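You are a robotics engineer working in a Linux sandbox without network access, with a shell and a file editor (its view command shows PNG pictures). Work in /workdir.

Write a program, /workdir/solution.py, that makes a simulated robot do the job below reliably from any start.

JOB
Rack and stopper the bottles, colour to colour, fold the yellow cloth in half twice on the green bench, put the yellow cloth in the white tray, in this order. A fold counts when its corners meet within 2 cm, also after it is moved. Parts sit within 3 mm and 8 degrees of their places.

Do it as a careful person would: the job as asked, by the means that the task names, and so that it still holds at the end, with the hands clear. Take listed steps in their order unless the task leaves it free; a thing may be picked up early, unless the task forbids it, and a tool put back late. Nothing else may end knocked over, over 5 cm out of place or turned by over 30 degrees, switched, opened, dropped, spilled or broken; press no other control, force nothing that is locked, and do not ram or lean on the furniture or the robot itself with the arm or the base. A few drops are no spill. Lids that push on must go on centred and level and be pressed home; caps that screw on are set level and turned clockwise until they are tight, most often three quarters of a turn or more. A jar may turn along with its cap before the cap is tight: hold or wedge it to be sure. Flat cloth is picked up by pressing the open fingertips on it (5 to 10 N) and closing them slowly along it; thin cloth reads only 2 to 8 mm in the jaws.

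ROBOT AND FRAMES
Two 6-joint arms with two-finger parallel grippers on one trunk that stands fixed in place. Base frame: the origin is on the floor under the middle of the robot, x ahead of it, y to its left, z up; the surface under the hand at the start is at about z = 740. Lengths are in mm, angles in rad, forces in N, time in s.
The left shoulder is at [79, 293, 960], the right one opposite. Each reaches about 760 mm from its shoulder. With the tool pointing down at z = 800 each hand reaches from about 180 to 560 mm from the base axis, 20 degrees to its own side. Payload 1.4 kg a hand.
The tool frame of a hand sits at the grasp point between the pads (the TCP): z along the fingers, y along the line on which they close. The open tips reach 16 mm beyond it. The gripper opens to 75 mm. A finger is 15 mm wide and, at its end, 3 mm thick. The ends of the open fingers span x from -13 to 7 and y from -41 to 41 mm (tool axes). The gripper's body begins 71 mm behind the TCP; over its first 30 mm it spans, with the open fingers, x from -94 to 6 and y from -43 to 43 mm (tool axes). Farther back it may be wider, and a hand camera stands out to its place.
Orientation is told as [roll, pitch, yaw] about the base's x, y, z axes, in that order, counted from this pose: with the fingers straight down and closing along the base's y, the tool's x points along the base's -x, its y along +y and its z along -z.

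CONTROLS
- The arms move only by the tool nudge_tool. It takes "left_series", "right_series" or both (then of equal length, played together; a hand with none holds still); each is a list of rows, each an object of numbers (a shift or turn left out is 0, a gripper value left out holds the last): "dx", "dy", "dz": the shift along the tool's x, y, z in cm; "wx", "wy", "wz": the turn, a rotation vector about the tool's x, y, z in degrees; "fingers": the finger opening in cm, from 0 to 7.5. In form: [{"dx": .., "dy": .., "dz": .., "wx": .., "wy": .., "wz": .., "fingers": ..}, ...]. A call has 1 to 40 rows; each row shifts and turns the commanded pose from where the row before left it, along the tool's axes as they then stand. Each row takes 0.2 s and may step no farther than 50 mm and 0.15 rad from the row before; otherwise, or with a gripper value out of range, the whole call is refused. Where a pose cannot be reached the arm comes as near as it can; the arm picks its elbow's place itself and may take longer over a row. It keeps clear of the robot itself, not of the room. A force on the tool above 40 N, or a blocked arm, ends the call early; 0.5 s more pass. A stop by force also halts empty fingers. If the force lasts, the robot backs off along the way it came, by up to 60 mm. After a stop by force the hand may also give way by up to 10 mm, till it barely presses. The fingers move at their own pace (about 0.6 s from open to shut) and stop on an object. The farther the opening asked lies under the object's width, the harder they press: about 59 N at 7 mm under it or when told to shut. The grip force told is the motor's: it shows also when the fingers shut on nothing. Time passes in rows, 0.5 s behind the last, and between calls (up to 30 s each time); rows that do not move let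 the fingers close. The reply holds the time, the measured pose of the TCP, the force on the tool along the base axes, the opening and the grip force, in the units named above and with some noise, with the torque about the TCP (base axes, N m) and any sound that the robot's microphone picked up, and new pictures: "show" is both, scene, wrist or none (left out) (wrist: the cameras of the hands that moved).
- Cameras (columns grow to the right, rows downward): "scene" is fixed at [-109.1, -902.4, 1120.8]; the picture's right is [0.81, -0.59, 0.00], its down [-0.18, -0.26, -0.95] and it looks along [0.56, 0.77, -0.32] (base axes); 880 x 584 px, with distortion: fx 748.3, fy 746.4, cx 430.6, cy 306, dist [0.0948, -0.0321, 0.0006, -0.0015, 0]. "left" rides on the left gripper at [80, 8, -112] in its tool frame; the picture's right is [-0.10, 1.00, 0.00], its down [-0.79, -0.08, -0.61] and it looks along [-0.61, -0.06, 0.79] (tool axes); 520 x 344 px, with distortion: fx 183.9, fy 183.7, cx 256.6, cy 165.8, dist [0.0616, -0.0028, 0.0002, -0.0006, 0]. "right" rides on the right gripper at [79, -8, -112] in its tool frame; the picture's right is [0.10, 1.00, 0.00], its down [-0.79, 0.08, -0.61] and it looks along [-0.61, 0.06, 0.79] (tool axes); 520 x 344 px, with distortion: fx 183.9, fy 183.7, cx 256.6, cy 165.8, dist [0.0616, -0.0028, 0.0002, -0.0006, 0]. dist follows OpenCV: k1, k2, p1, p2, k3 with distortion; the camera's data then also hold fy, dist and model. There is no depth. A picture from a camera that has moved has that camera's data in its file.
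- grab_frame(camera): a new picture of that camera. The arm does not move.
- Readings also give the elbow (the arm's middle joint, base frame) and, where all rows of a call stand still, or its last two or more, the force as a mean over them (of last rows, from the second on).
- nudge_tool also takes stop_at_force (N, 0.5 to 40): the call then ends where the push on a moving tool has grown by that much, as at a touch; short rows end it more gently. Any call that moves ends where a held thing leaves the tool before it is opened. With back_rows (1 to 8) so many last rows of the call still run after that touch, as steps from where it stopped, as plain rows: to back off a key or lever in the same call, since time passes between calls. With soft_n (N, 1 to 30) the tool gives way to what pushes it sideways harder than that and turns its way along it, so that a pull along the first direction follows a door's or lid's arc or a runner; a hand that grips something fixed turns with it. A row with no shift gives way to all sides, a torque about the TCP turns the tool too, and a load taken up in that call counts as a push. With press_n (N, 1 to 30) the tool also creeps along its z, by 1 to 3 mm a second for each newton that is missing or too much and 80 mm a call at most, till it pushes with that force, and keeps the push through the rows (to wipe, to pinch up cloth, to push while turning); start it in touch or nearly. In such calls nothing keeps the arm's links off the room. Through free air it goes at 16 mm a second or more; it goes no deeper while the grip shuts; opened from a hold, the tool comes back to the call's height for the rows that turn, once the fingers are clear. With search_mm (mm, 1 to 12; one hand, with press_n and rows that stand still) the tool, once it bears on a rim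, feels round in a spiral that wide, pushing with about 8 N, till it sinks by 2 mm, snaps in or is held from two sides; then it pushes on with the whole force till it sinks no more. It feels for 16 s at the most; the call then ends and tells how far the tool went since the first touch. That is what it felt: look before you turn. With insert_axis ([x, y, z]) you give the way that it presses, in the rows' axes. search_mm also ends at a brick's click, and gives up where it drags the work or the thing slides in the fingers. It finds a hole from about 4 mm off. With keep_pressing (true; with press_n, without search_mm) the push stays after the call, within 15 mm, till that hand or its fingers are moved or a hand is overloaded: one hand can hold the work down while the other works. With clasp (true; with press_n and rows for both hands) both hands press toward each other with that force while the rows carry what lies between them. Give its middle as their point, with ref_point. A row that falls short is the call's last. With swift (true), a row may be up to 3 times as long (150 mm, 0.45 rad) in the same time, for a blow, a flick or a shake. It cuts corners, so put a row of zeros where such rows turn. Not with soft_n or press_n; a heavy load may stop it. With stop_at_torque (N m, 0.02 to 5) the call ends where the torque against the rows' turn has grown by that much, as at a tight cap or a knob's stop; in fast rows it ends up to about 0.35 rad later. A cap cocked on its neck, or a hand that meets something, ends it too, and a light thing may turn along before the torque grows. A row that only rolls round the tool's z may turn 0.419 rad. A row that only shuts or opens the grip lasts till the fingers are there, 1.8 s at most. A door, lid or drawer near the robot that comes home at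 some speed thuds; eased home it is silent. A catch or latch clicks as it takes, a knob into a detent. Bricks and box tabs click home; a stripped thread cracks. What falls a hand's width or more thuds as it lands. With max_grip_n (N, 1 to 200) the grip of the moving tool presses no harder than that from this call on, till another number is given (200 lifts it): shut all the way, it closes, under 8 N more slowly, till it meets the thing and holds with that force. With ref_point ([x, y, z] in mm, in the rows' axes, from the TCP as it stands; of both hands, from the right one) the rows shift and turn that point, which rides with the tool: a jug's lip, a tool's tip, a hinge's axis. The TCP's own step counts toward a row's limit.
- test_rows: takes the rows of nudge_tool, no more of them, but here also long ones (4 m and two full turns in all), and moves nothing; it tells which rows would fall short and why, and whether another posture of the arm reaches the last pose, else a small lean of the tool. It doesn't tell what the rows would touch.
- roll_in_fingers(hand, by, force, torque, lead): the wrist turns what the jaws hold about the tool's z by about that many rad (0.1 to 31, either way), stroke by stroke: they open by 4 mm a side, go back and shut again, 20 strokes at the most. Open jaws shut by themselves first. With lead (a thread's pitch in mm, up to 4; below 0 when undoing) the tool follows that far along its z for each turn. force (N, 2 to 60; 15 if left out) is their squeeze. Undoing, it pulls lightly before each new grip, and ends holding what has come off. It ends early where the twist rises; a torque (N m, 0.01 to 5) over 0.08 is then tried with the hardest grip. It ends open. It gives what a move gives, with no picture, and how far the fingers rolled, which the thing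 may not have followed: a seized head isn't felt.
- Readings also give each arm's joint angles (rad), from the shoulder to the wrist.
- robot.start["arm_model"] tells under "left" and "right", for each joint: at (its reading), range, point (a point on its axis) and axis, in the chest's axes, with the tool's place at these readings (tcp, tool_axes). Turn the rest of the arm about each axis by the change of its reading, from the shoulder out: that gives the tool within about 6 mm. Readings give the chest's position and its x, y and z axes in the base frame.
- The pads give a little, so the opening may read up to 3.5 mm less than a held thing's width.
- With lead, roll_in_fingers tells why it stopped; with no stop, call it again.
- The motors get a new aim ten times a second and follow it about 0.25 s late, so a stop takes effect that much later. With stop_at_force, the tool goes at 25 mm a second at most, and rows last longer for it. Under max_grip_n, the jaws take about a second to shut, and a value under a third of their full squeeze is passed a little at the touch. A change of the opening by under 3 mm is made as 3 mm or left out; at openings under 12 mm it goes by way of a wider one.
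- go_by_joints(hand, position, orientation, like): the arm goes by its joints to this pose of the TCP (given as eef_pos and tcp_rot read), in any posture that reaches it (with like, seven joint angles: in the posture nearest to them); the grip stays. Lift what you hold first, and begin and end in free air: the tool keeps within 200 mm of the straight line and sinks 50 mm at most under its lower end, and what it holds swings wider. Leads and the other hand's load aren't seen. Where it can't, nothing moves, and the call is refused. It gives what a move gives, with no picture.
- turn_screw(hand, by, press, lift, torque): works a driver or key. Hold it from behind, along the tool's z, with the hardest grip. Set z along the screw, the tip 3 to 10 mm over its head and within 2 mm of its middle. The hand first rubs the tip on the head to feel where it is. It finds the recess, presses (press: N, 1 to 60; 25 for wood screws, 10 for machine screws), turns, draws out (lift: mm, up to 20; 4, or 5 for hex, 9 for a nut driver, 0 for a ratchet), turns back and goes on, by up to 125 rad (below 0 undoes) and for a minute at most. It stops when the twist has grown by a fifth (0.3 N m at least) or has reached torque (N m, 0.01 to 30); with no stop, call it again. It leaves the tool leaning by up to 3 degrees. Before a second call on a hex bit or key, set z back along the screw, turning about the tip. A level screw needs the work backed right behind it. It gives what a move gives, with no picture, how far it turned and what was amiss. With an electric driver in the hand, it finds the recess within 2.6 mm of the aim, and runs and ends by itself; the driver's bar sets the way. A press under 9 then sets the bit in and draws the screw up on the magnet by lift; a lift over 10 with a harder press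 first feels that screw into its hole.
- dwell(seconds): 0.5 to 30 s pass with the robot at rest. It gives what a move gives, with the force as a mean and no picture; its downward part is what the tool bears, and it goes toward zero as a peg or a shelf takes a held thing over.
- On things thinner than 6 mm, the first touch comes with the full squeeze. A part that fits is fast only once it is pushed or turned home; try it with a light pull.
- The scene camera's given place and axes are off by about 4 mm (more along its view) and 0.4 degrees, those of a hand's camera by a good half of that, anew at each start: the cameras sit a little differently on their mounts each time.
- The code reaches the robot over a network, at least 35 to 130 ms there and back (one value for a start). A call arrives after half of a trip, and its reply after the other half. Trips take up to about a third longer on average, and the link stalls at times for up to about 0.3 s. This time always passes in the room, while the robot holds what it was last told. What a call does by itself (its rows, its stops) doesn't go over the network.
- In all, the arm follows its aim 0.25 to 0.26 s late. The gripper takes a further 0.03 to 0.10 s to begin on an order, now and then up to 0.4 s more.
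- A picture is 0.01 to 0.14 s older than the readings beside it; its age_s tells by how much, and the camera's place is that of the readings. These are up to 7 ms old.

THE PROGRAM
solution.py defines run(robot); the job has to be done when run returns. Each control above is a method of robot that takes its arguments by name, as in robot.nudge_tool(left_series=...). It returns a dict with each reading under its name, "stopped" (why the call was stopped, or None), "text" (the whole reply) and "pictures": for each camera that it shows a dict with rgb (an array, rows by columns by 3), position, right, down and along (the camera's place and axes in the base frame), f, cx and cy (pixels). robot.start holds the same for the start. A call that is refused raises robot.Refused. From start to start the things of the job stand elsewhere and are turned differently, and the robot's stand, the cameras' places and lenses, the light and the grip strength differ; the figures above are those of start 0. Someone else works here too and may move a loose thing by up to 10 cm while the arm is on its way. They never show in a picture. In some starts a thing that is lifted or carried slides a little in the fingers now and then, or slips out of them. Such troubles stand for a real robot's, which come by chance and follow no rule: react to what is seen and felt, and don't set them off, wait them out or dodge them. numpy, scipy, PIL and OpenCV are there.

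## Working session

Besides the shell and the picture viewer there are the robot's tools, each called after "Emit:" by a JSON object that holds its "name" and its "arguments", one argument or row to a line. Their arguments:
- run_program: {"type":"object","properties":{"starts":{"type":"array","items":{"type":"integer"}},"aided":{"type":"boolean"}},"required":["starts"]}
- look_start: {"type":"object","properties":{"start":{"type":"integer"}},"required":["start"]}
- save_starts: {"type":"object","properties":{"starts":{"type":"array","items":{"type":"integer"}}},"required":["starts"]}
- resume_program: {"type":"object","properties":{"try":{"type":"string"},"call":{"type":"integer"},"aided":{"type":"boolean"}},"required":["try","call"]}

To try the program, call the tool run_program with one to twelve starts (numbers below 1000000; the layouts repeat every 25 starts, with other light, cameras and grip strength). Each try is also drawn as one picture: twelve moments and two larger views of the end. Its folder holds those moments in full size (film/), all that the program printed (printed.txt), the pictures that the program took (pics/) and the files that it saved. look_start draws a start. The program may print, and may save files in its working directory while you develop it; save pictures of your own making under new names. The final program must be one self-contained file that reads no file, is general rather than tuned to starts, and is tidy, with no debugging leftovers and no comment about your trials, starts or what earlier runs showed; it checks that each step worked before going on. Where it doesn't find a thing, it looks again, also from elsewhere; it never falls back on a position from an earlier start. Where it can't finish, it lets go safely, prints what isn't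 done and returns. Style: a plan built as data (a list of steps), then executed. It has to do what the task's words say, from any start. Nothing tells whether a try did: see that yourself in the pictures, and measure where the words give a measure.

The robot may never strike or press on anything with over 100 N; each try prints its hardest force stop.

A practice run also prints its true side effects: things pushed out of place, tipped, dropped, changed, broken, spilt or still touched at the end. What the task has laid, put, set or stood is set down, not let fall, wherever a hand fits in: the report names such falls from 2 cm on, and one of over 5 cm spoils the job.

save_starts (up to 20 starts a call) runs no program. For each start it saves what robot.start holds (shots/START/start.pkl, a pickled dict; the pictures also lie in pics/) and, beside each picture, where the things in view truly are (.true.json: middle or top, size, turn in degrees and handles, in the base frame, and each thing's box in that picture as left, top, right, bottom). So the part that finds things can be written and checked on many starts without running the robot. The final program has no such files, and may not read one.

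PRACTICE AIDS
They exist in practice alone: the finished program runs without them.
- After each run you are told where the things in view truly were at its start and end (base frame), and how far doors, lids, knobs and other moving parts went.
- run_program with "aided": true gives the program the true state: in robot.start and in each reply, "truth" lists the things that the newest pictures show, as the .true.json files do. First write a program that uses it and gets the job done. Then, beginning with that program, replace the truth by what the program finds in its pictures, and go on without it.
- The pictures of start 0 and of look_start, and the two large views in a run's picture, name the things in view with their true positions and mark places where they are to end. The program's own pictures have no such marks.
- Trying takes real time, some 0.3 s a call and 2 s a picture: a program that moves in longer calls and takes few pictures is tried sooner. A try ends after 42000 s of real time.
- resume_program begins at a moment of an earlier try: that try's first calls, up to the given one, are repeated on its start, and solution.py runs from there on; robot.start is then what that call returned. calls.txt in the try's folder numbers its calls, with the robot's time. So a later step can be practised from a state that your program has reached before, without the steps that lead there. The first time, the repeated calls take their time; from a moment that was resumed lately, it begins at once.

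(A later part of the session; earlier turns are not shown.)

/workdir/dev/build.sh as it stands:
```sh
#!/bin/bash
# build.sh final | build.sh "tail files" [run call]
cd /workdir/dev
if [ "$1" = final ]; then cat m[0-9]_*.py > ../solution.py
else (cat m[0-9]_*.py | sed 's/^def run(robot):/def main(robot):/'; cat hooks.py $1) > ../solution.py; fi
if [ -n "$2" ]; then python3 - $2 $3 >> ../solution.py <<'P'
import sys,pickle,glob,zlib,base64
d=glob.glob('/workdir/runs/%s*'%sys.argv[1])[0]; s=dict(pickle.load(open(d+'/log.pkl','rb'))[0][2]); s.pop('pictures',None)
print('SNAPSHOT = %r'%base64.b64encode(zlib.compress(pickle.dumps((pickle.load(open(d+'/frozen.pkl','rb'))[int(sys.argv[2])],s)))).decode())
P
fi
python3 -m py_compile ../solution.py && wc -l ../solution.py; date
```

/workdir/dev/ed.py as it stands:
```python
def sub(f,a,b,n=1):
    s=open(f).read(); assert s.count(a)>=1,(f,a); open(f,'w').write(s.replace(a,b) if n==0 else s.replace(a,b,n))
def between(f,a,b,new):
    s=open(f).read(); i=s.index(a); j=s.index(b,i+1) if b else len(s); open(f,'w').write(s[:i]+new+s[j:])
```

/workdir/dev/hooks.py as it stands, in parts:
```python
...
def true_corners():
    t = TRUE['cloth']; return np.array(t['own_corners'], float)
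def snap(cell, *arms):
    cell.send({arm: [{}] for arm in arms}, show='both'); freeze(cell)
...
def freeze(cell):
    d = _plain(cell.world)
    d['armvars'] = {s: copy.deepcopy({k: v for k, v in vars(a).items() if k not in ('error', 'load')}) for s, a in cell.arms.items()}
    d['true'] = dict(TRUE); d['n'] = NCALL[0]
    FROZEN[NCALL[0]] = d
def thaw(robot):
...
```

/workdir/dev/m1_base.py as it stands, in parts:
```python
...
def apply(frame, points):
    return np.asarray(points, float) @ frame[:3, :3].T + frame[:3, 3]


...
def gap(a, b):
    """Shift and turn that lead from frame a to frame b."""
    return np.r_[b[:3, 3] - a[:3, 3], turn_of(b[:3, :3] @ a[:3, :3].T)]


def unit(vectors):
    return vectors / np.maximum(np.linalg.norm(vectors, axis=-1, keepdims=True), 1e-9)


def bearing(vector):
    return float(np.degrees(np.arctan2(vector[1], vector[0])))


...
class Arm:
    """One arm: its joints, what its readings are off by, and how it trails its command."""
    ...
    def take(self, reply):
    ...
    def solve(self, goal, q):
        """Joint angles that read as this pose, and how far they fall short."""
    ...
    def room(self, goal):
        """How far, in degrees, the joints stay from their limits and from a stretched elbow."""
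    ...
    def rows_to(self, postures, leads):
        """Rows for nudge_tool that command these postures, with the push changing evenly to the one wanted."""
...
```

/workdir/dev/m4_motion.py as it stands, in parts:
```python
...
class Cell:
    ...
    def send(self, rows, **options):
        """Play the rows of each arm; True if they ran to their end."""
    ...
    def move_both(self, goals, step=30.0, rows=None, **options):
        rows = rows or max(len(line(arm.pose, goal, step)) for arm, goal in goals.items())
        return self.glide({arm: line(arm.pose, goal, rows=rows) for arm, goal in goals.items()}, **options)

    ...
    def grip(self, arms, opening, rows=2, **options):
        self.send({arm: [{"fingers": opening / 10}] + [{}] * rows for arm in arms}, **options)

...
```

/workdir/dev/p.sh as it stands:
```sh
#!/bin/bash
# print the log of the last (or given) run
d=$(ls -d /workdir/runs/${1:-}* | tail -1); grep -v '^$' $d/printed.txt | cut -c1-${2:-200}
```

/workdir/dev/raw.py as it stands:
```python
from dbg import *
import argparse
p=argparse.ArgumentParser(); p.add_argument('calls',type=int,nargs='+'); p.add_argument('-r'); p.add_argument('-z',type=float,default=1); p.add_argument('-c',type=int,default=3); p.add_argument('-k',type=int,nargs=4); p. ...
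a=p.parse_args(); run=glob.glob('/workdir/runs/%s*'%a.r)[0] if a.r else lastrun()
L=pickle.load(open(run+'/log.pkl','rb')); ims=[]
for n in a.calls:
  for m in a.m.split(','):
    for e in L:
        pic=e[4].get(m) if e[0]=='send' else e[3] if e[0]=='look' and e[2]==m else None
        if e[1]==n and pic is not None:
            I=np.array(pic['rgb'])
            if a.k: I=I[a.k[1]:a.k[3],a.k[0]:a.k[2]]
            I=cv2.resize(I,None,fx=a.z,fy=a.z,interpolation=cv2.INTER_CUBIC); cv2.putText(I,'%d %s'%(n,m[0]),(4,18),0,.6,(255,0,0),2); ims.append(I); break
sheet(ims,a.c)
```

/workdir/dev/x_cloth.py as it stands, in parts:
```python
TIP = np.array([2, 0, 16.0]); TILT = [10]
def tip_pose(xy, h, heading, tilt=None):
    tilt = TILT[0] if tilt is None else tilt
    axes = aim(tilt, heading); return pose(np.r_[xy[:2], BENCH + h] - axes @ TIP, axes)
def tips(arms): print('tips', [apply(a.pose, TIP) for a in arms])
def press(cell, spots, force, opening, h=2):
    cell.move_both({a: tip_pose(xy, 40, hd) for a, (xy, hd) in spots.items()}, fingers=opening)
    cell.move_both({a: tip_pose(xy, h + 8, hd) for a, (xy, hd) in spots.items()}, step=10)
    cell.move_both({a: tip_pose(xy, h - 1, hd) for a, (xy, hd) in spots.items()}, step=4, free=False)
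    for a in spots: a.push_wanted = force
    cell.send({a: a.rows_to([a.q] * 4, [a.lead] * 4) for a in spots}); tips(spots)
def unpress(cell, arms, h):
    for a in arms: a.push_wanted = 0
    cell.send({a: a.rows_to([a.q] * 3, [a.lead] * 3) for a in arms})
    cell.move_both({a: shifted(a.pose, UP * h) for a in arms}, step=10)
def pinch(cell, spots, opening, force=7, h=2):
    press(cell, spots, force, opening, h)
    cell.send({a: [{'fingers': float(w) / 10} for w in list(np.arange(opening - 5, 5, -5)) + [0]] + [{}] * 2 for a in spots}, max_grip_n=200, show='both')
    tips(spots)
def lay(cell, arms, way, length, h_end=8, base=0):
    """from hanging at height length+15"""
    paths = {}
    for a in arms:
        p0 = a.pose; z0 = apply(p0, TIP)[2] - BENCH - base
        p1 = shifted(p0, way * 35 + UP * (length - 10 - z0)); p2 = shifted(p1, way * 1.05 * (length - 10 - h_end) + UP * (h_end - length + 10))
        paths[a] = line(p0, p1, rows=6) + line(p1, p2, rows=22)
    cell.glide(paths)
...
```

View /workdir/pics/a.png

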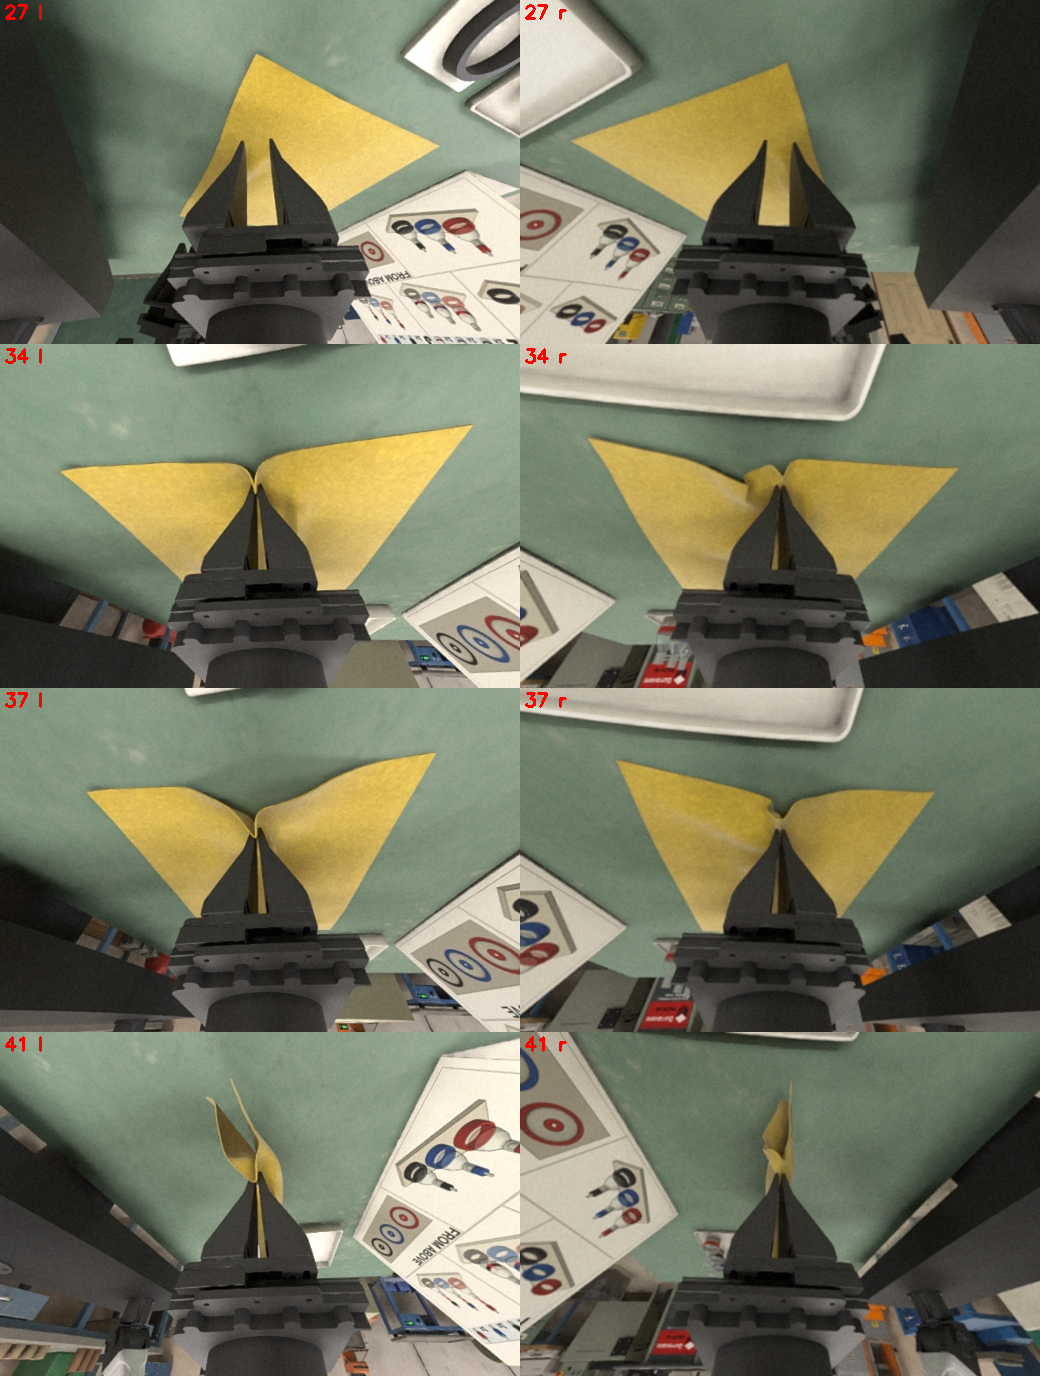

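```bash
cd /workdir/dev; cat dbg.py | head -60; ./p.sh 014 150 | head -34; python3 - <<'P'
import json,glob,numpy as np
for n in range(15):
    for f in glob.glob('/workdir/shots/%d/pics/*scene*.true.json'%n):
        d=json.load(open(f)); d=d if isinstance(d,list) else d.get('things')
        for t in d:
            if t['name']=='yellow cloth': print(n,t['centre'],(np.array(t['own_corners'])-t['centre']).astype(int).tolist(),t['top_z'])
P
```

```text
import sys,pickle,glob,os,time,json
sys.path.insert(0,'/workdir/dev')
for f in sorted(glob.glob('/workdir/dev/m[0-9]_*.py')): exec(compile(open(f).read(),f,'exec'))
np.set_printoptions(suppress=True,linewidth=200,precision=2)
def overlay(world,view,Z=2,extra=()):
    I=cv2.resize(np.clip(view.rgb,0,255).astype(np.uint8),None,fx=Z,fy=Z,interpolation=cv2.INTER_CUBIC)
    px=lambda q:tuple(np.clip((q+.5)*Z-.5,-9999,9999).round().astype(int))
    cs,_=cv2.findContours(cv2.resize(view.hidden,None,fx=Z,fy=Z,interpolation=cv2.INTER_NEAREST),cv2.RETR_LIST,cv2.CHAIN_APPROX_NONE); cv2.drawContours(I,cs,-1,(0,200,200),1)
    for t in world.things.values():
        if t.known and not t.held:
            P,_=world.outline(view,t)
            for q in view.project(P): cv2.circle(I,px(q),1,(0,255,0) if t.seen else (255,0,255),-1)
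    for a in world.arms.values():
        if a.load:
            P,_=world.outline(view,a.load.thing,a.pose@a.load.frame)
            for q in view.project(P): cv2.circle(I,px(q),1,(255,255,0),-1)
    for P in extra:
        for q in view.project(P): cv2.circle(I,px(q),2,(255,0,0),-1)
    return I
def sheet(ims,cols,name='/workdir/pics/a.png'):
    h=max(i.shape[0] for i in ims); w=max(i.shape[1] for i in ims); rows=(len(ims)+cols-1)//cols
    S=np.zeros((h*rows,w*cols,3),np.uint8)
    for k,i in enumerate(ims): S[k//cols*h:k//cols*h+i.shape[0],k%cols*w:k%cols*w+i.shape[1]]=i
    cv2.imwrite(name,S[...,::-1])
def truthmap(tr):
    T={t['name']:t for t in tr}; out={}
    for i,c in enumerate(['black','blue','red']):
        if 'bottle rack' in T: out[c+' ring']=np.array(T['bottle rack']['centre'][:2])+[5,(i-1)*72]
        if c+' density bottle' in T: out[c+' bottle']=np.array(T[c+' density bottle']['centre'][:2])
        if c+' stopper' in T: out[c+' stopper']=np.array(T[c+' stopper']['centre'][:2])
    if 'cloth tray' in T: out['white tray']=np.array(T['cloth tray']['top'][:2])
    return out
def lastrun(): return sorted(glob.glob('/workdir/runs/*'))[-1]
def restore(L,e):
    """world as it was before look entry e"""
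    arms={s:Arm(s,L[0][2]) for s in SIDES}; W=World(arms); p=e[4]
    W.state[:]=p['state']; W.cover=p['cover'].copy(); W.mounted={arms[s] for s in p['mounted']}; W.last={arms[s]:v for s,v in p['last'].items()}
    for n,d in p['things'].items():
        for k,v in d.items(): setattr(W[n],k,W[v] if k in('seat','guest') and v else v)
    for s,d in p['arms'].items():
        a=arms[s]; a.q,a.read,a.width=d['q'],d['read'],d['width']
        if d['load']: a.load=Load(W[d['load'][0]],d['load'][1].copy()); a.load.cover=d['load'][2].copy()
    return W
def show(run,calls,cols=2,Z=1.25,crop=None):
    L=pickle.load(open(run+'/log.pkl','rb')); ims=[]
    for e in L:
        if e[0]=='look' and e[1] in calls:
            W=restore(L,e); v=W.observe(W.arms[e[2]],e[3],*e[5]); I=overlay(W,v,Z)
            if crop: I=np.ascontiguousarray(I[int(crop[1]*Z):int(crop[3]*Z),int(crop[0]*Z):int(crop[2]*Z)])
            cv2.putText(I,str(e[1]),(4,18),0,.6,(255,255,0),2); ims.append(I)
    sheet(ims,cols)
#1 3s move_both<park:833<calibrate:1156 L[308.  315.5 935.4] t14 w75.0 F[-1.  1. -1.] R[ 308.4 -315.7  939.7] t15 w75.0 F[3. 1. 2.] 
   CLOTH [[367, -126, 741], [664, -129, 742], [662, 210, 741], [364, 206, 746]] {'centre': [514.0, 40.0, 741.0], 'corners': [[662.0, 210.0, 741.0], [3
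#2 5s move<survey:889<calibrate:1157 L[400.4 259.2 925.8] t22 w75.0 F[-5.  2. -2.] 
   CLOTH [[367, -126, 741], [664, -129, 742], [662, 210, 741], [364, 206, 746]] 
#3 6s look<survey:890<calibrate:1157 L[401.4 259.  926.3] t22 w75.0 F[-2.  0. -1.] 
   seen XXXXXXXXX. corr [ 3.1  2.6 -4.2] [-0.4  5.5 -0.2] 
#4 9s move<survey:889<calibrate:1157 L[460.1 200.2 924. ] t22 w75.0 F[-6.  3. -2.] 
#5 10s look<survey:890<calibrate:1157 L[460.8 199.7 924.7] t22 w75.0 F[-3.  1. -2.] 
   seen ..XXXXXXX. corr [-1.5  1.7  1.8] [ 0.1 -0.  -1. ] 
#6 12s move<survey:889<calibrate:1157 L[461.1 340.3 925.6] t22 w75.0 F[-6. -1. -2.] 
#7 13s look<survey:890<calibrate:1157 L[461.6 340.6 926.1] t22 w75.0 F[-3. -0. -1.] 
   seen XXXXXXXXX. corr [-1.7 -1.1 -2. ] [0.  0.2 0.2] 
#8 16s move<calibrate:1160 L[230.4 441.9 941.9] t10 w75.0 F[3. 0. 1.] 
#9 18s move<calibrate:1162 R[ 420.4 -288.3  959.8] t10 w75.0 F[-5. -0. -3.] 
#10 19s look<calibrate:1162 R[ 420.5 -288.3  959.9] t10 w75.0 F[-4. -1. -1.] 
   seen ...X.....X corr [ 2.6 -0.7  0.4] [ 0.8  2.1 -2.1] 
[ 508.  -288.7  740.    -0. ]
#11 23s move<calibrate:1162 R[ 482.  -218.3  912.2] t15 w75.0 F[-6. -2. -2.] 
#12 24s look<calibrate:1162 R[ 482.1 -218.2  912.4] t15 w75.0 F[-4. -1. -1.] 
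   seen .........X corr [-2.4 -1.2  0.1] [-0.  -0.4  0.1] 
[ 510. -289.  740.   -0.]
#13 29s move<calibrate:1162 R[ 396.8 -339.5  887.5] t1 w75.0 F[ 3. -0.  0.] 
#14 29s look<calibrate:1162 R[ 396.8 -339.4  887.5] t1 w75.0 F[ 4.  0. -0.] 
   seen XX.......X corr [ 3.6  1.3 -3.4] [ 0.  -0.6  0.6] 
[ 509.2 -292.1  740.     0. ]
#15 34s move<calibrate:1162 R[358.3  58.1 940.3] t20 w75.0 F[-3. -4. -2.] 
#16 35s look<calibrate:1162 R[358.2  58.1 940.4] t20 w75.0 F[-2. -4. -1.] 
   seen ..XXXXXXX. corr [-2.1 -0.  -1.3] [-0.5  0.6 -0.1] 
[ 509.2 -291.2  740.     0. ]
#17 38s move_both<park:833<calibrate:1163 L[309.5 315.3 938.9] t14 w75.0 F[-2.  1. -1.] R[ 310.8 -315.8  940.9] t15 w75.0 F[ 2.  1. -1.] 
#18 39s snap L[309.5 315.2 939. ] t14 w75.0 F[-2.  1. -1.] R[ 310.8 -315.9  940.8] t15 w75.0 F[ 3. -0.  0.] 
===== drag
#19 43s move_both L[381.4 174.  907.5] t10 w75.0 F[-3.  2. -1.] R[385.5 -94.  906.9] t10 w75.0 F[-6. -4. -1.] 
#20 44s move_both<press:1133 L[380.4 175.1 795.8] t10 w19.7 F[-0. -1.  1.] R[381.8 -96.1 794.9] t10 w20.2 F[-2. -2.  2.] 
0 [514.0, -160.0, 741.0] [[-147, -166, 0], [150, -169, 1], [148, 170, 0], [-150, 166, 5]] 752.0
1 [514.0, -10.0, 741.0] [[-147, -166, 0], [150, -169, 1], [148, 170, 0], [-150, 166, 5]] 752.0
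2 [514.0, -60.0, 741.0] [[-147, -166, 0], [150, -169, 1], [148, 170, 0], [-150, 166, 5]] 752.0
3 [514.0, -110.0, 741.0] [[-147, -166, 0], [150, -169, 1], [148, 170, 0], [-150, 166, 5]] 752.0
4 [514.0, -60.0, 741.0] [[-147, -166, 0], [150, -169, 1], [148, 170, 0], [-150, 166, 5]] 752.0
5 [514.0, 40.0, 741.0] [[-147, -166, 0], [150, -169, 1], [148, 170, 0], [-150, 166, 5]] 752.0
6 [514.0, -10.0, 741.0] [[-147, -166, 0], [150, -169, 1], [148, 170, 0], [-150, 166, 5]] 752.0
7 [514.0, 40.0, 741.0] [[-147, -166, 0], [150, -169, 1], [148, 170, 0], [-150, 166, 5]] 752.0
8 [514.0, -110.0, 741.0] [[-147, -166, 0], [150, -169, 1], [148, 170, 0], [-150, 166, 5]] 752.0
9 [514.0, -10.0, 741.0] [[-147, -166, 0], [150, -169, 1], [148, 170, 0], [-150, 166, 5]] 752.0
10 [514.0, -60.0, 741.0] [[-147, -166, 0], [150, -169, 1], [148, 170, 0], [-150, 166, 5]] 752.0
11 [514.0, -60.0, 741.0] [[-147, -166, 0], [150, -169, 1], [148, 170, 0], [-150, 166, 5]] 752.0
12 [514.0, -60.0, 741.0] [[-147, -166, 0], [150, -169, 1], [148, 170, 0], [-150, 166, 5]] 752.0
13 [514.0, -60.0, 741.0] [[-147, -166, 0], [150, -169, 1], [148, 170, 0], [-150, 166, 5]] 752.0
14 [514.0, -160.0, 741.0] [[-147, -166, 0], [150, -169, 1], [148, 170, 0], [-150, 166, 5]] 752.0
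```

```bash
cd /workdir/dev; cat > t_r.py <<'P'
from dbg import *
exec(open('x_cloth.py').read())
import pickle
st=pickle.load(open('/workdir/shots/5/start.pkl','rb'))
L,R=Arm('left',st),Arm('right',st)
for j4 in (0,5.5,-5.5):
  L.error[3]=R.error[3]=np.radians(j4)
  print('J4',j4)
  for a,y,hd in ((L,-160+153,-90),(L,-60+153,-90),(L,40+153,-90),(R,40-153,90),(R,-160-153,90)):
    print(a.side,y,[[int(a.room(tip_pose([514,y],h,hd,t))) for h in (0,175)] for t in (5,10,15,20,25,30,35)])
P
python3 t_r.py
```

```text
J4 0
left -7 [[-26, -44], [-14, -37], [-6, -31], [17, -23], [28, -14], [35, -6], [41, 8]]
left 93 [[27, -43], [33, -26], [37, -39], [41, 4], [45, 10], [48, 15], [48, 19]]
left 193 [[37, 2], [39, 4], [41, 7], [39, 8], [37, 10], [36, 11], [34, 12]]
right -113 [[30, -34], [34, -42], [38, 0], [42, 6], [45, 11], [47, 15], [45, 18]]
right -313 [[30, 6], [28, 5], [25, 4], [23, 3], [21, 2], [18, 0], [15, -13]]
J4 5.5
left -7 [[-10, -36], [-32, -31], [24, -23], [33, -13], [40, -2], [46, 16], [52, 27]]
left 93 [[39, -18], [43, 6], [47, 12], [51, 17], [51, 21], [50, 25], [49, 29]]
left 193 [[45, 13], [43, 15], [42, 17], [40, 18], [38, 20], [36, 21], [34, 21]]
right -113 [[41, -413], [45, 9], [48, 14], [50, 18], [49, 21], [47, 25], [46, 28]]
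right -313 [[30, 15], [28, 14], [25, 14], [23, 12], [20, 11], [18, 9], [15, 7]]
J4 -5.5
left -7 [[-42, -60], [-27, -51], [-19, -43], [-10, -34], [4, -26], [19, -17], [28, -12]]
left 93 [[9, -67], [20, -59], [25, -60], [30, -49], [34, -55], [37, 0], [41, 6]]
left 193 [[26, -48], [28, -84], [30, -39], [32, -20], [33, -6], [34, 0], [33, 1]]
right -113 [[17, -67], [23, -93], [27, -75], [31, -87], [34, -30], [37, 2], [40, 6]]
right -313 [[29, -30], [28, -35], [26, -42], [23, -52], [21, -66], [19, -86], [16, -124]]
```

```bash
cd /workdir/dev; grep -n "" ../runs/014_start5/calls.txt | sed -n 1,22p | cut -c1-150; sed -i 's/^TIP = np.array(\[2, 0, 16.0\])/TIP = np.array([5, 0, 16.0])/' x_cloth.py; cat > e8.py <<'P'
def edges_(C): return 'R %.0f L %.0f' % (np.linalg.norm(C[1] - C[0]), np.linalg.norm(C[2] - C[3]))
def main(robot):
    cell = thaw(robot); W = cell.world; L, R = cell.left, cell.right; A = [L, R]
    for inset, opening, tilt, force in [(14, 30, 10, 7), (14, 20, 10, 7), (27, 20, 10, 7), (14, 40, 10, 7), (14, 30, 25, 7), (45, 30, 10, 7)]:
        TILT[0] = tilt; C = true_corners()
        print('===== inset', inset, 'opening', opening, 'tilt', tilt, 'force', force, edges_(C))
        ml, mr = (C[3] + C[2])[:2] / 2, (C[0] + C[1])[:2] / 2; u = unit(ml - mr); b = bearing(u)
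        spots = {L: (ml - inset * u, b - 180), R: (mr + inset * u, b)}
        cell.move_both({a: tip_pose(xy, 60, hd) for a, (xy, hd) in spots.items()}, fingers=opening)
        pinch(cell, spots, opening, force); print('RESULT pinched', edges_(true_corners()))
        unpress(cell, spots, 40); snap(cell, L, R); C = true_corners()
        print('RESULT lifted', [round(float(np.linalg.norm(C[k] - apply(a.pose, TIP)))) for a, k in ((R, 0), (R, 1), (L, 3), (L, 2))])
        cell.move_both({a: tip_pose(xy, 1, hd) for a, (xy, hd) in spots.items()}, step=8, free=False)
        for a in spots: a.push_wanted = 5
        cell.send({a: a.rows_to([a.q] * 3, [a.lead] * 3) for a in spots})
        cell.send({a: [{'fingers': float(w) / 10} for w in np.arange(15, opening + 40, 8)] + [{}] * 2 for a in spots})
        unpress(cell, spots, 60); snap(cell, L, R)
P
./build.sh "x_cloth.py e8.py" 014 18
```

```text
1:1 3.0 s nudge_tool
2:2 4.8 s nudge_tool
3:3 5.6 s nudge_tool
4:4 8.9 s nudge_tool
5:5 9.6 s nudge_tool
6:6 12.0 s nudge_tool
7:7 12.8 s nudge_tool
8:8 16.0 s nudge_tool
9:9 18.0 s nudge_tool
10:10 18.7 s nudge_tool
11:11 23.2 s nudge_tool
12:12 24.0 s nudge_tool
13:13 28.7 s nudge_tool
14:14 29.4 s nudge_tool
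15:15 33.9 s nudge_tool
16:16 34.7 s nudge_tool
17:17 38.3 s nudge_tool
18:18 39.0 s nudge_tool
19:19 42.7 s nudge_tool
20:20 44.5 s nudge_tool
21:21 46.1 s nudge_tool
22:22 47.5 s nudge_tool
1192 ../solution.py
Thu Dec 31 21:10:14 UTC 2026
```

Emit:
{"name": "resume_program", "arguments": {
  "try": "014_start5",
  "call": 18,
  "aided": true
}}

```text
start 5: the program ran to its end; ended at 71 s after 12 calls; force stops 0; side effects: bottle cloth is still touched; picture: runs/017_start5/film.png
truly, at the start (base frame, mm): bottle rack middle [440.0, 360.0, 753.0], turned -90.0 degrees; red density bottle middle [620.0, 288.0, 783.0], turned -90.0 degrees; red stopper middle [550.0, 360.0, 765.0], turned -90.0 degrees; blue density bottle middle [620.0, 432.0, 783.0], turned -90.0 degrees; blue stopper middle [550.0, 288.0, 765.0], turned -90.0 degrees; black density bottle middle [620.0, 360.0, 783.0], turned -90.0 degrees; black stopper middle [550.0, 432.0, 765.0], turned -90.0 degrees; yellow cloth middle [514.0, 40.0, 741.0], its own corners [[367.0, -126.0, 741.0], [664.0, -129.0, 742.0], [662.0, 210.0, 741.0], [364.0, 206.0, 746.0]], 100% lying open; green bench top [520.0, 40.0, 740.0], turned -90.0 degrees; cloth tray top [510.0, -290.0, 744.0], turned -90.0 degrees; white tray middle [510.0, -290.0, 752.0], turned -90.0 degrees
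truly, at the end (base frame, mm): bottle rack middle [440.0, 360.0, 753.0], turned -90.0 degrees; red density bottle middle [620.0, 288.0, 783.0], turned -90.0 degrees; red stopper middle [550.0, 360.0, 765.0], turned -90.0 degrees; blue density bottle middle [620.0, 432.0, 783.0], turned -90.0 degrees; blue stopper middle [550.0, 288.0, 765.0], turned -90.0 degrees; black density bottle middle [620.0, 360.0, 783.0], turned -90.0 degrees; black stopper middle [550.0, 432.0, 765.0], turned -90.0 degrees; yellow cloth middle [521.0, 39.0, 743.0], its own corners [[403.0, -138.0, 741.0], [661.0, -120.0, 742.0], [643.0, 216.0, 741.0], [378.0, 196.0, 745.0]], 89% lying open; green bench top [520.0, 40.0, 740.0], turned -90.0 degrees; cloth tray top [510.0, -290.0, 744.0], turned -90.0 degrees; white tray middle [510.0, -290.0, 752.0], turned -90.0 degrees; bottle tray middle [590.0, 360.0, 748.0], turned -90.0 degrees; density bottle leaflet middle [784.0, -31.0, 873.0], turned -89.0 degrees
```

```bash
cd /workdir/dev; ./p.sh 017 200; python3 raw.py 23 26 -m left,right,scene -z 1.0 -c 3
```

```text
===== inset 14 opening 30 tilt 10 force 7 R 297 L 298
#19 44s move_both L[514.5 191.3 819.4] t10 w30.4 F[-7.  2.  0.] R[ 516.1 -110.   818.3] t10 w30.3 F[-6. -2. -1.] 
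   CLOTH [[367, -126, 741], [664, -129, 742], [662, 210, 741], [364, 206, 746]] {'centre': [514.0, 40.0, 741.0], 'corners': [[662.0, 210.0, 741.0], [364.0, 206.0, 746.0], [367.0, -126.0, 741.0], [664.
#20 45s move_both<press:1133<pinch:1143 L[511.7 191.7 799.1] t10 w30.4 F[-3.  1.  2.] R[ 514.  -112.3  794.5] t10 w30.3 F[-1. -1.  1.] 
   CLOTH [[367, -126, 741], [664, -129, 742], [662, 210, 741], [364, 206, 746]] 
#21 47s move_both<press:1134<pinch:1143 L[512.7 191.9 766.5] t10 w30.4 F[-1. -1.  2.] R[ 514.2 -112.1  765.6] t10 w30.3 F[-2. -0.  1.] 
#22 48s move_both<press:1135<pinch:1143 L[512.7 193.3 761.2] t10 w30.4 F[-2.  1.  6.] R[ 512.5 -112.3  758.7] t10 w30.3 F[-3. -2.  3.] 
#23 50s press<pinch:1143 L[511.8 192.4 759.4] t10 w30.4 F[0. 1. 9.] R[ 511.6 -111.8  757. ] t10 w30.3 F[-6. -2.  9.] 
tips [array([511.7, 194.6, 742.8]), array([ 511.5, -114. ,  740.4])]
#24 62s pinch L[510.5 192.8 759.6] t10 w2.6 F[ 2. -1. 10.] R[ 512.3 -112.2  757.2] t10 w1.9 F[-2. -1.  9.] 
   CLOTH [[401, -135, 741], [648, -128, 742], [644, 212, 741], [379, 203, 745]] 
tips [array([510.3, 195. , 743. ]), array([ 512.2, -114.4,  740.6])]
RESULT pinched R 247 L 265
#25 63s unpress L[510.4 192.6 761.6] t10 w2.6 F[-4.  2.  3.] R[ 512.9 -112.2  758.5] t10 w1.9 F[-5. -1.  3.] 
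   CLOTH [[401, -135, 741], [648, -128, 742], [644, 212, 741], [379, 203, 746]] 
#26 65s move_both<unpress:1141 L[508.9 193.1 796.9] t10 w2.6 F[ 0. -1. -2.] R[ 513.9 -112.1  796.4] t10 w1.7 F[ 0. -0. -3.] 
   CLOTH [[401, -133, 741], [653, -119, 742], [632, 220, 741], [385, 204, 745]] 
#27 66s snap L[509.  193.1 796.9] t10 w2.6 F[-1.  0. -2.] R[ 514.  -112.1  796.4] t10 w1.7 F[ 0.  0. -2.] 
RESULT lifted [121, 144, 129, 132]
#28 68s move_both L[513.5 191.9 761.4] t10 w2.6 F[-2.  0.  4.] R[ 517.7 -110.5  761.5] t10 w1.7 F[1. 1. 2.] 
   CLOTH [[405, -138, 744], [660, -120, 742], [643, 216, 741], [382, 200, 745]] 
#29 70s  L[513.1 191.6 760.1] t10 w2.6 F[-0.  0.  7.] R[ 517.3 -110.3  757.9] t10 w1.9 F[-2. -1.  7.] 
   CLOTH [[407, -135, 757], [661, -120, 742], [643, 216, 741], [382, 199, 745]] 
#30 TROUBLE [array([514.8, 190.9, 762.6]), array([ 517.8, -110.2,  757.9])] ["left hand out of reach, approached as far as the arm can: row 1 (row 1: the arm can't take that pose from this posture; sh
Traceback (most recent call last):
  File "solution.py", line 1122, in run
    try: main(robot)
         ~~~~^^^^^^^
  File "solution.py", line 1190, in main
    cell.send({a: [{'fingers': float(w) / 10} for w in np.arange(15, opening + 40, 8)] + [{}] * 2 for a in spots})
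    ~~~~~~~~~^^^^^^^^^^^^^^^^^^^^^^^^^^^^^^^^^^^^^^^^^^^^^^^^^^^^^^^^^^^^^^^^^^^^^^^^^^^^^^^^^^^^^^^^^^^^^^^^^^^^^
  File "solution.py", line 1061, in _send
    try: ok = _send0(self, rows, **o)
              ~~~~~~^^^^^^^^^^^^^^^^^
  File "solution.py", line 803, in send
    raise Trouble("an arm did not get where it was sent")
<run_path>.Trouble: an arm did not get where it was sent
real time 114Traceback (most recent call last):
  File "/workdir/dev/raw.py", line 14, in <module>
    sheet(ims,a.c)
    ~~~~~^^^^^^^^^
  File "/workdir/dev/dbg.py", line 21, in sheet
    h=max(i.shape[0] for i in ims); w=max(i.shape[1] for i in ims); rows=(len(ims)+cols-1)//cols
ValueError: max() iterable argument is empty
```

```bash
cd /workdir/dev; ./p.sh 017 900 | grep TROUBLE; cat ../runs/017_start5/calls.txt | tail -13; python3 raw.py 24 27 -m left,right -z 1.0 -c 2
```

```text
#30 TROUBLE [array([514.8, 190.9, 762.6]), array([ 517.8, -110.2,  757.9])] ["left hand out of reach, approached as far as the arm can: row 1 (row 1: the arm can't take that pose from this posture; short by 0.0 mm and 0.052 rad)"]
18 39.0 s nudge_tool
19 44.2 s nudge_tool
20 45.1 s nudge_tool
21 46.9 s nudge_tool
22 48.3 s nudge_tool
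23 49.8 s nudge_tool
24 62.2 s nudge_tool
25 63.4 s nudge_tool
26 65.4 s nudge_tool
27 66.2 s nudge_tool
28 68.4 s nudge_tool
29 69.6 s nudge_tool
30 71.0 s nudge_tool
```

View /workdir/pics/a.png

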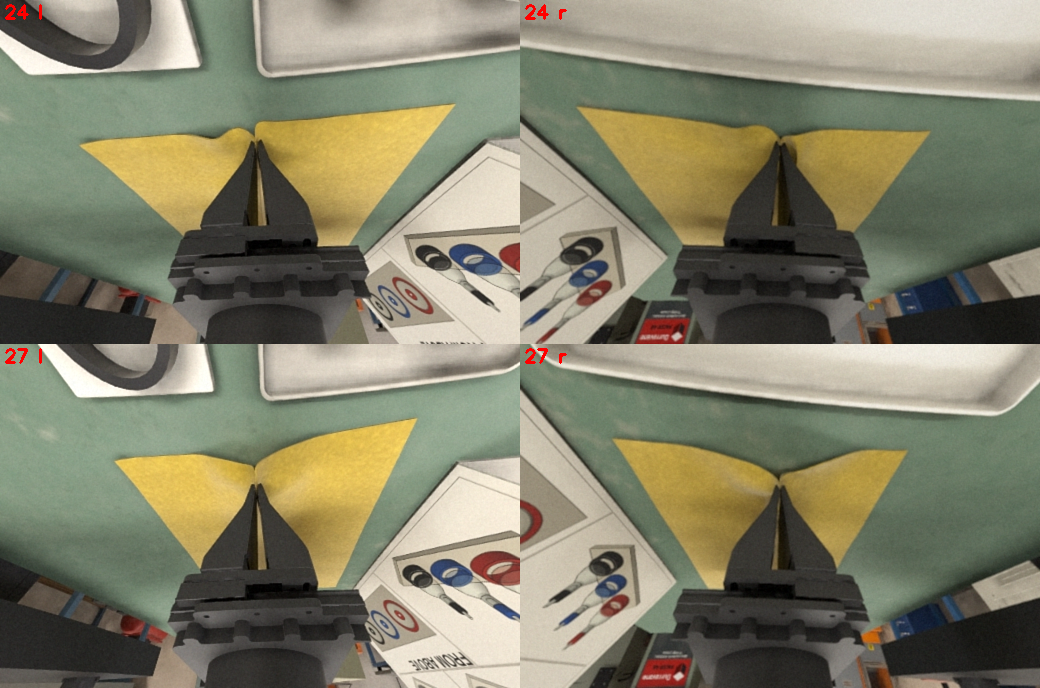

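```bash
cd /workdir/dev; python3 raw.py 24 27 -m left,right -k 170 90 350 190 -z 3.0 -c 2; cp ../pics/a.png ../pics/b.png; python3 raw.py 34 37 41 -r 014 -m left,right -k 170 40 350 170 -z 3.0 -c 2; python3 - <<'P'
import cv2,numpy as np
a,b=cv2.imread('/workdir/pics/a.png'),cv2.imread('/workdir/pics/b.png'); cv2.imwrite('/workdir/pics/a.png',np.vstack([b,a]))
P
```

```text
(no output)
```

View /workdir/pics/a.png

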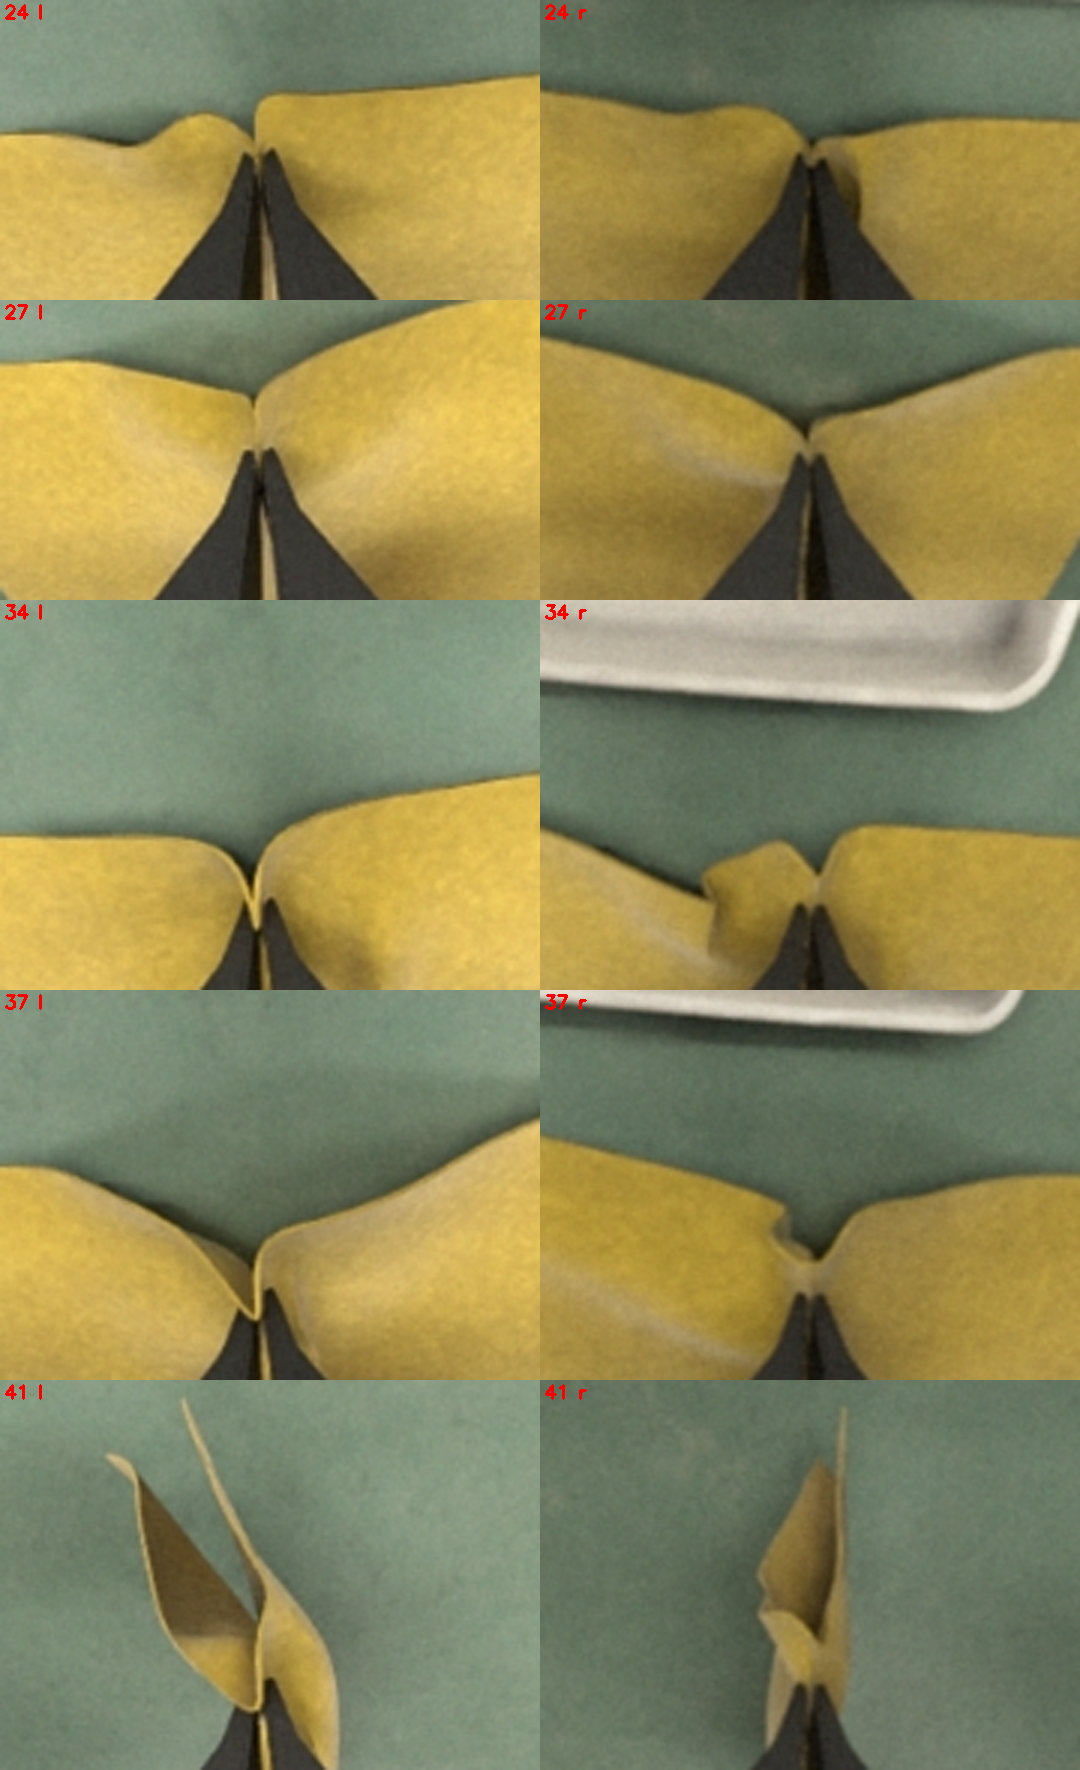

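```bash
cd /workdir/dev; cat > t_x.py <<'P'
from dbg import *
L=pickle.load(open(glob.glob('/workdir/runs/017*')[0]+'/log.pkl','rb'))
a=Arm('left',L[0][2]); print(np.degrees(a.range).T)
for e in L:
    if e[0]=='send' and e[1]>=22:
        a.take(e[2]); g=gap(a.read,e[3]['left'][1]); print(e[1],g[:3],np.degrees(g[3:]),np.degrees(a.q), np.degrees(a.solve(e[3]['left'][1],a.q)[0]-a.q), e[2]['left_finger_force'])
print(L[-1][2]['text'])
P
python3 t_x.py
```

```text
[[-148.  -88.    2.  -88.    2. -118.]
 [ 173.  118.  175.   88.  178.  118.]]
22 [ -3.89  -0.52 -11.5 ] [0.4  0.63 0.01] [ 16.3   51.04  81.31  39.48  81.74 -71.45] [ 0.28  1.19  0.64 -1.15  0.24  0.26] 0.1
23 [-20.78   4.75 -28.17] [0.97 4.49 0.1 ] [ 16.4   51.08  81.68  38.98  81.67 -71.1 ] [ 0.04  2.94  1.43  0.18 -0.32  0.18] 0.0
24 [-19.48   4.45 -28.27] [ 0.8   4.2  -0.01] [ 16.44  51.07  81.65  39.32  81.77 -70.95] [-0.    2.95  1.45 -0.15 -0.42  0.03] 14.2
25 [ -4.22   1.13 -10.02] [0.37 0.91 0.12] [ 16.53  50.73  81.79  39.36  81.97 -70.74] [ 0.05  1.08  0.45 -0.57  0.12  0.16] 14.9
26 [ 4.4  -2.35 13.38] [-0.16 -1.56  0.28] [ 16.55  47.29  79.25  46.04  81.91 -70.78] [ 0.24 -1.5  -0.38  0.28  0.37  0.47] 14.7
27 [ 4.3  -2.35 13.38] [-0.16 -1.56  0.28] [ 16.54  47.31  79.22  46.06  81.91 -70.79] [ 0.24 -1.52 -0.34  0.26  0.37  0.48] 15.1
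28 [ -4.18   0.1  -11.23] [-0.06  0.69 -0.69] [ 16.45  51.15  81.02  39.51  81.81 -71.17] [ 0.03  0.97  0.96 -1.19 -0.34 -0.63] 14.8
29 [-15.69   2.61 -21.99] [ 0.29  3.26 -0.23] [ 16.5   51.34  81.01  39.43  81.78 -71.13] [ 0.    2.06  1.5  -0.33 -0.66 -0.15] 15.0
time: 69.6
left_eef_pos: [514.0, 183.6, 760.0]
left_tcp_rot: [0.091, -0.181, -1.548]
left_contact_force: [-0.2, 0.0, 7.0]
left_moment: [-0.01, 0.04, 0.02]
left_grip_width: 2.6
left_finger_force: 15.0
left_joint angles: [0.288, 0.895, 0.0, 1.415, 0.688, 1.426, -1.241]
left_elbow: [277.1, 236.1, 1124.9]
right_eef_pos: [516.6, -104.0, 758.5]
right_tcp_rot: [-0.044, -0.188, 1.621]
right_contact_force: [-1.9, -1.0, 6.6]
right_moment: [0.01, 0.0, 0.01]
right_grip_width: 1.9
right_finger_force: 34.9
right_joint angles: [0.435, 1.054, 0.0, 1.108, 0.867, 1.414, -1.175]
right_elbow: [286.1, -195.0, 1089.8]
left joints allow a turn about the tool's z of: [0.698, -3.491]
right joints allow a turn about the tool's z of: [3.316, -0.873]
chest position: [-0.3, -0.1, 959.9]
chest axes: [[1.0, 0.0, 0.0003], [0.0, 1.0, 0.0], [-0.0003, 0.0, 1.0]]
```

```bash
cd /workdir/dev; python3 - <<'P'
from ed import *
between('x_cloth.py','def pinch(','def lay(','''def slide_fingers(cell, arms, a, b, pace=5, **o):
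    ws = np.linspace(a, b, int(np.ceil(abs(a - b) / pace)) + 1)[1:]
    cell.send({arm: [{'fingers': float(w) / 10, 'dz': 0.001 * (-1) ** k} for k, w in enumerate(ws)] + [{}] * 2 for arm in arms}, **o)
def pinch(cell, spots, opening, force=7, h=2, pace=5):
    press(cell, spots, force, opening, h)
    slide_fingers(cell, spots, opening, 0, pace, max_grip_n=200, show='both'); freeze(cell)
    tips(spots)
def edges_(C): return 'R %.0f L %.0f' % (np.linalg.norm(C[1] - C[0]), np.linalg.norm(C[2] - C[3]))
''')
P
cat > e8.py <<'P'
def main(robot):
    cell = thaw(robot); W = cell.world; L, R = cell.left, cell.right; A = [L, R]
    for inset, opening, tilt, force in [(20, 54, 10, 7), (20, 72, 10, 7), (20, 20, 10, 7), (20, 42, 10, 7), (20, 54, 25, 7), (45, 54, 10, 7)]:
        TILT[0] = tilt; C = C0 = true_corners()
        print('===== inset', inset, 'opening', opening, 'tilt', tilt, 'force', force, edges_(C))
        ml, mr = (C[3] + C[2])[:2] / 2, (C[0] + C[1])[:2] / 2; u = unit(ml - mr); b = bearing(u)
        spots = {L: (ml - inset * u, b - 180), R: (mr + inset * u, b)}
        cell.move_both({a: tip_pose(xy, 60, hd) for a, (xy, hd) in spots.items()}, fingers=opening)
        pinch(cell, spots, opening, force); print('RESULT pinched', edges_(true_corners()), 'moved', (true_corners() - C0)[[0, 1, 3, 2], 0], L.width, R.width)
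        unpress(cell, spots, 40); snap(cell, L, R); C = true_corners()
        print('RESULT lifted', [round(float(np.linalg.norm(C[k] - apply(a.pose, TIP)))) for a, k in ((R, 0), (R, 1), (L, 3), (L, 2))])
        cell.move_both({a: tip_pose(xy, 2, hd) for a, (xy, hd) in spots.items()}, step=8, free=False)
        cell.grip(A, 12)
        for a in spots: a.push_wanted = 5
        cell.send({a: a.rows_to([a.q] * 3, [a.lead] * 3) for a in spots})
        slide_fingers(cell, A, 12, 75)
        unpress(cell, spots, 60); snap(cell, L, R)
P
./build.sh "x_cloth.py e8.py" 014 18
```

```text
1196 ../solution.py
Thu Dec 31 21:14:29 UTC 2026
```

Emit:
{"name": "resume_program", "arguments": {
  "try": "014_start5",
  "call": 18,
  "aided": true
}}

```text
start 5: the program ran to its end; ended at 66 s after 13 calls; force stops 0; side effects: bottle cloth is still touched; picture: runs/018_start5/film.png
truly, at the start (base frame, mm): bottle rack middle [440.0, 360.0, 753.0], turned -90.0 degrees; red density bottle middle [620.0, 288.0, 783.0], turned -90.0 degrees; red stopper middle [550.0, 360.0, 765.0], turned -90.0 degrees; blue density bottle middle [620.0, 432.0, 783.0], turned -90.0 degrees; blue stopper middle [550.0, 288.0, 765.0], turned -90.0 degrees; black density bottle middle [620.0, 360.0, 783.0], turned -90.0 degrees; black stopper middle [550.0, 432.0, 765.0], turned -90.0 degrees; yellow cloth middle [514.0, 40.0, 741.0], its own corners [[367.0, -126.0, 741.0], [664.0, -129.0, 742.0], [662.0, 210.0, 741.0], [364.0, 206.0, 746.0]], 100% lying open; green bench top [520.0, 40.0, 740.0], turned -90.0 degrees; cloth tray top [510.0, -290.0, 744.0], turned -90.0 degrees; white tray middle [510.0, -290.0, 752.0], turned -90.0 degrees
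truly, at the end (base frame, mm): bottle rack middle [440.0, 360.0, 753.0], turned -90.0 degrees; red density bottle middle [620.0, 288.0, 783.0], turned -90.0 degrees; red stopper middle [550.0, 360.0, 765.0], turned -90.0 degrees; blue density bottle middle [620.0, 432.0, 783.0], turned -90.0 degrees; blue stopper middle [550.0, 288.0, 765.0], turned -90.0 degrees; black density bottle middle [620.0, 360.0, 783.0], turned -90.0 degrees; black stopper middle [550.0, 432.0, 765.0], turned -90.0 degrees; yellow cloth middle [515.0, 38.0, 743.0], its own corners [[410.0, -137.0, 741.0], [631.0, -129.0, 742.0], [641.0, 207.0, 741.0], [379.0, 197.0, 745.0]], 82% lying open; green bench top [520.0, 40.0, 740.0], turned -90.0 degrees; cloth tray top [510.0, -290.0, 744.0], turned -90.0 degrees; white tray middle [510.0, -290.0, 752.0], turned -90.0 degrees; bottle tray middle [590.0, 360.0, 748.0], turned -90.0 degrees; density bottle leaflet middle [784.0, -31.0, 873.0], turned -89.0 degrees
```

```bash
cd /workdir/dev; ./p.sh 018 200 | grep -E "=====|RESULT|TROUBLE|Error|snap|slide_f|real"
```

```text
===== inset 20 opening 54 tilt 10 force 7 R 297 L 298
#24 56s slide_fingers<pinch:1147 L[510.9 186.1 759.5] t10 w2.0 F[-1.  0.  9.] R[ 513.4 -104.8  757.3] t10 w9.5 F[-4. -1.  9.] 
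RESULT pinched R 250 L 264 moved [ 25. -22.  16. -18.] 2.0 9.5
#27 60s snap L[511.1 186.2 798. ] t10 w2.0 F[-1.  0. -1.] R[ 515.9 -104.   797.7] t10 w9.4 F[ 1.  0. -2.] 
RESULT lifted [119, 126, 129, 132]
#31 TROUBLE [array([516. , 184.4, 762.6]), array([ 520.5, -102.9,  759.9])] ["left hand out of reach, approached as far as the arm can: row 1 (row 1: the arm can't take that pose from this posture; sh
    slide_fingers(cell, A, 12, 75)
  File "solution.py", line 1144, in slide_fingers
real time 61
```

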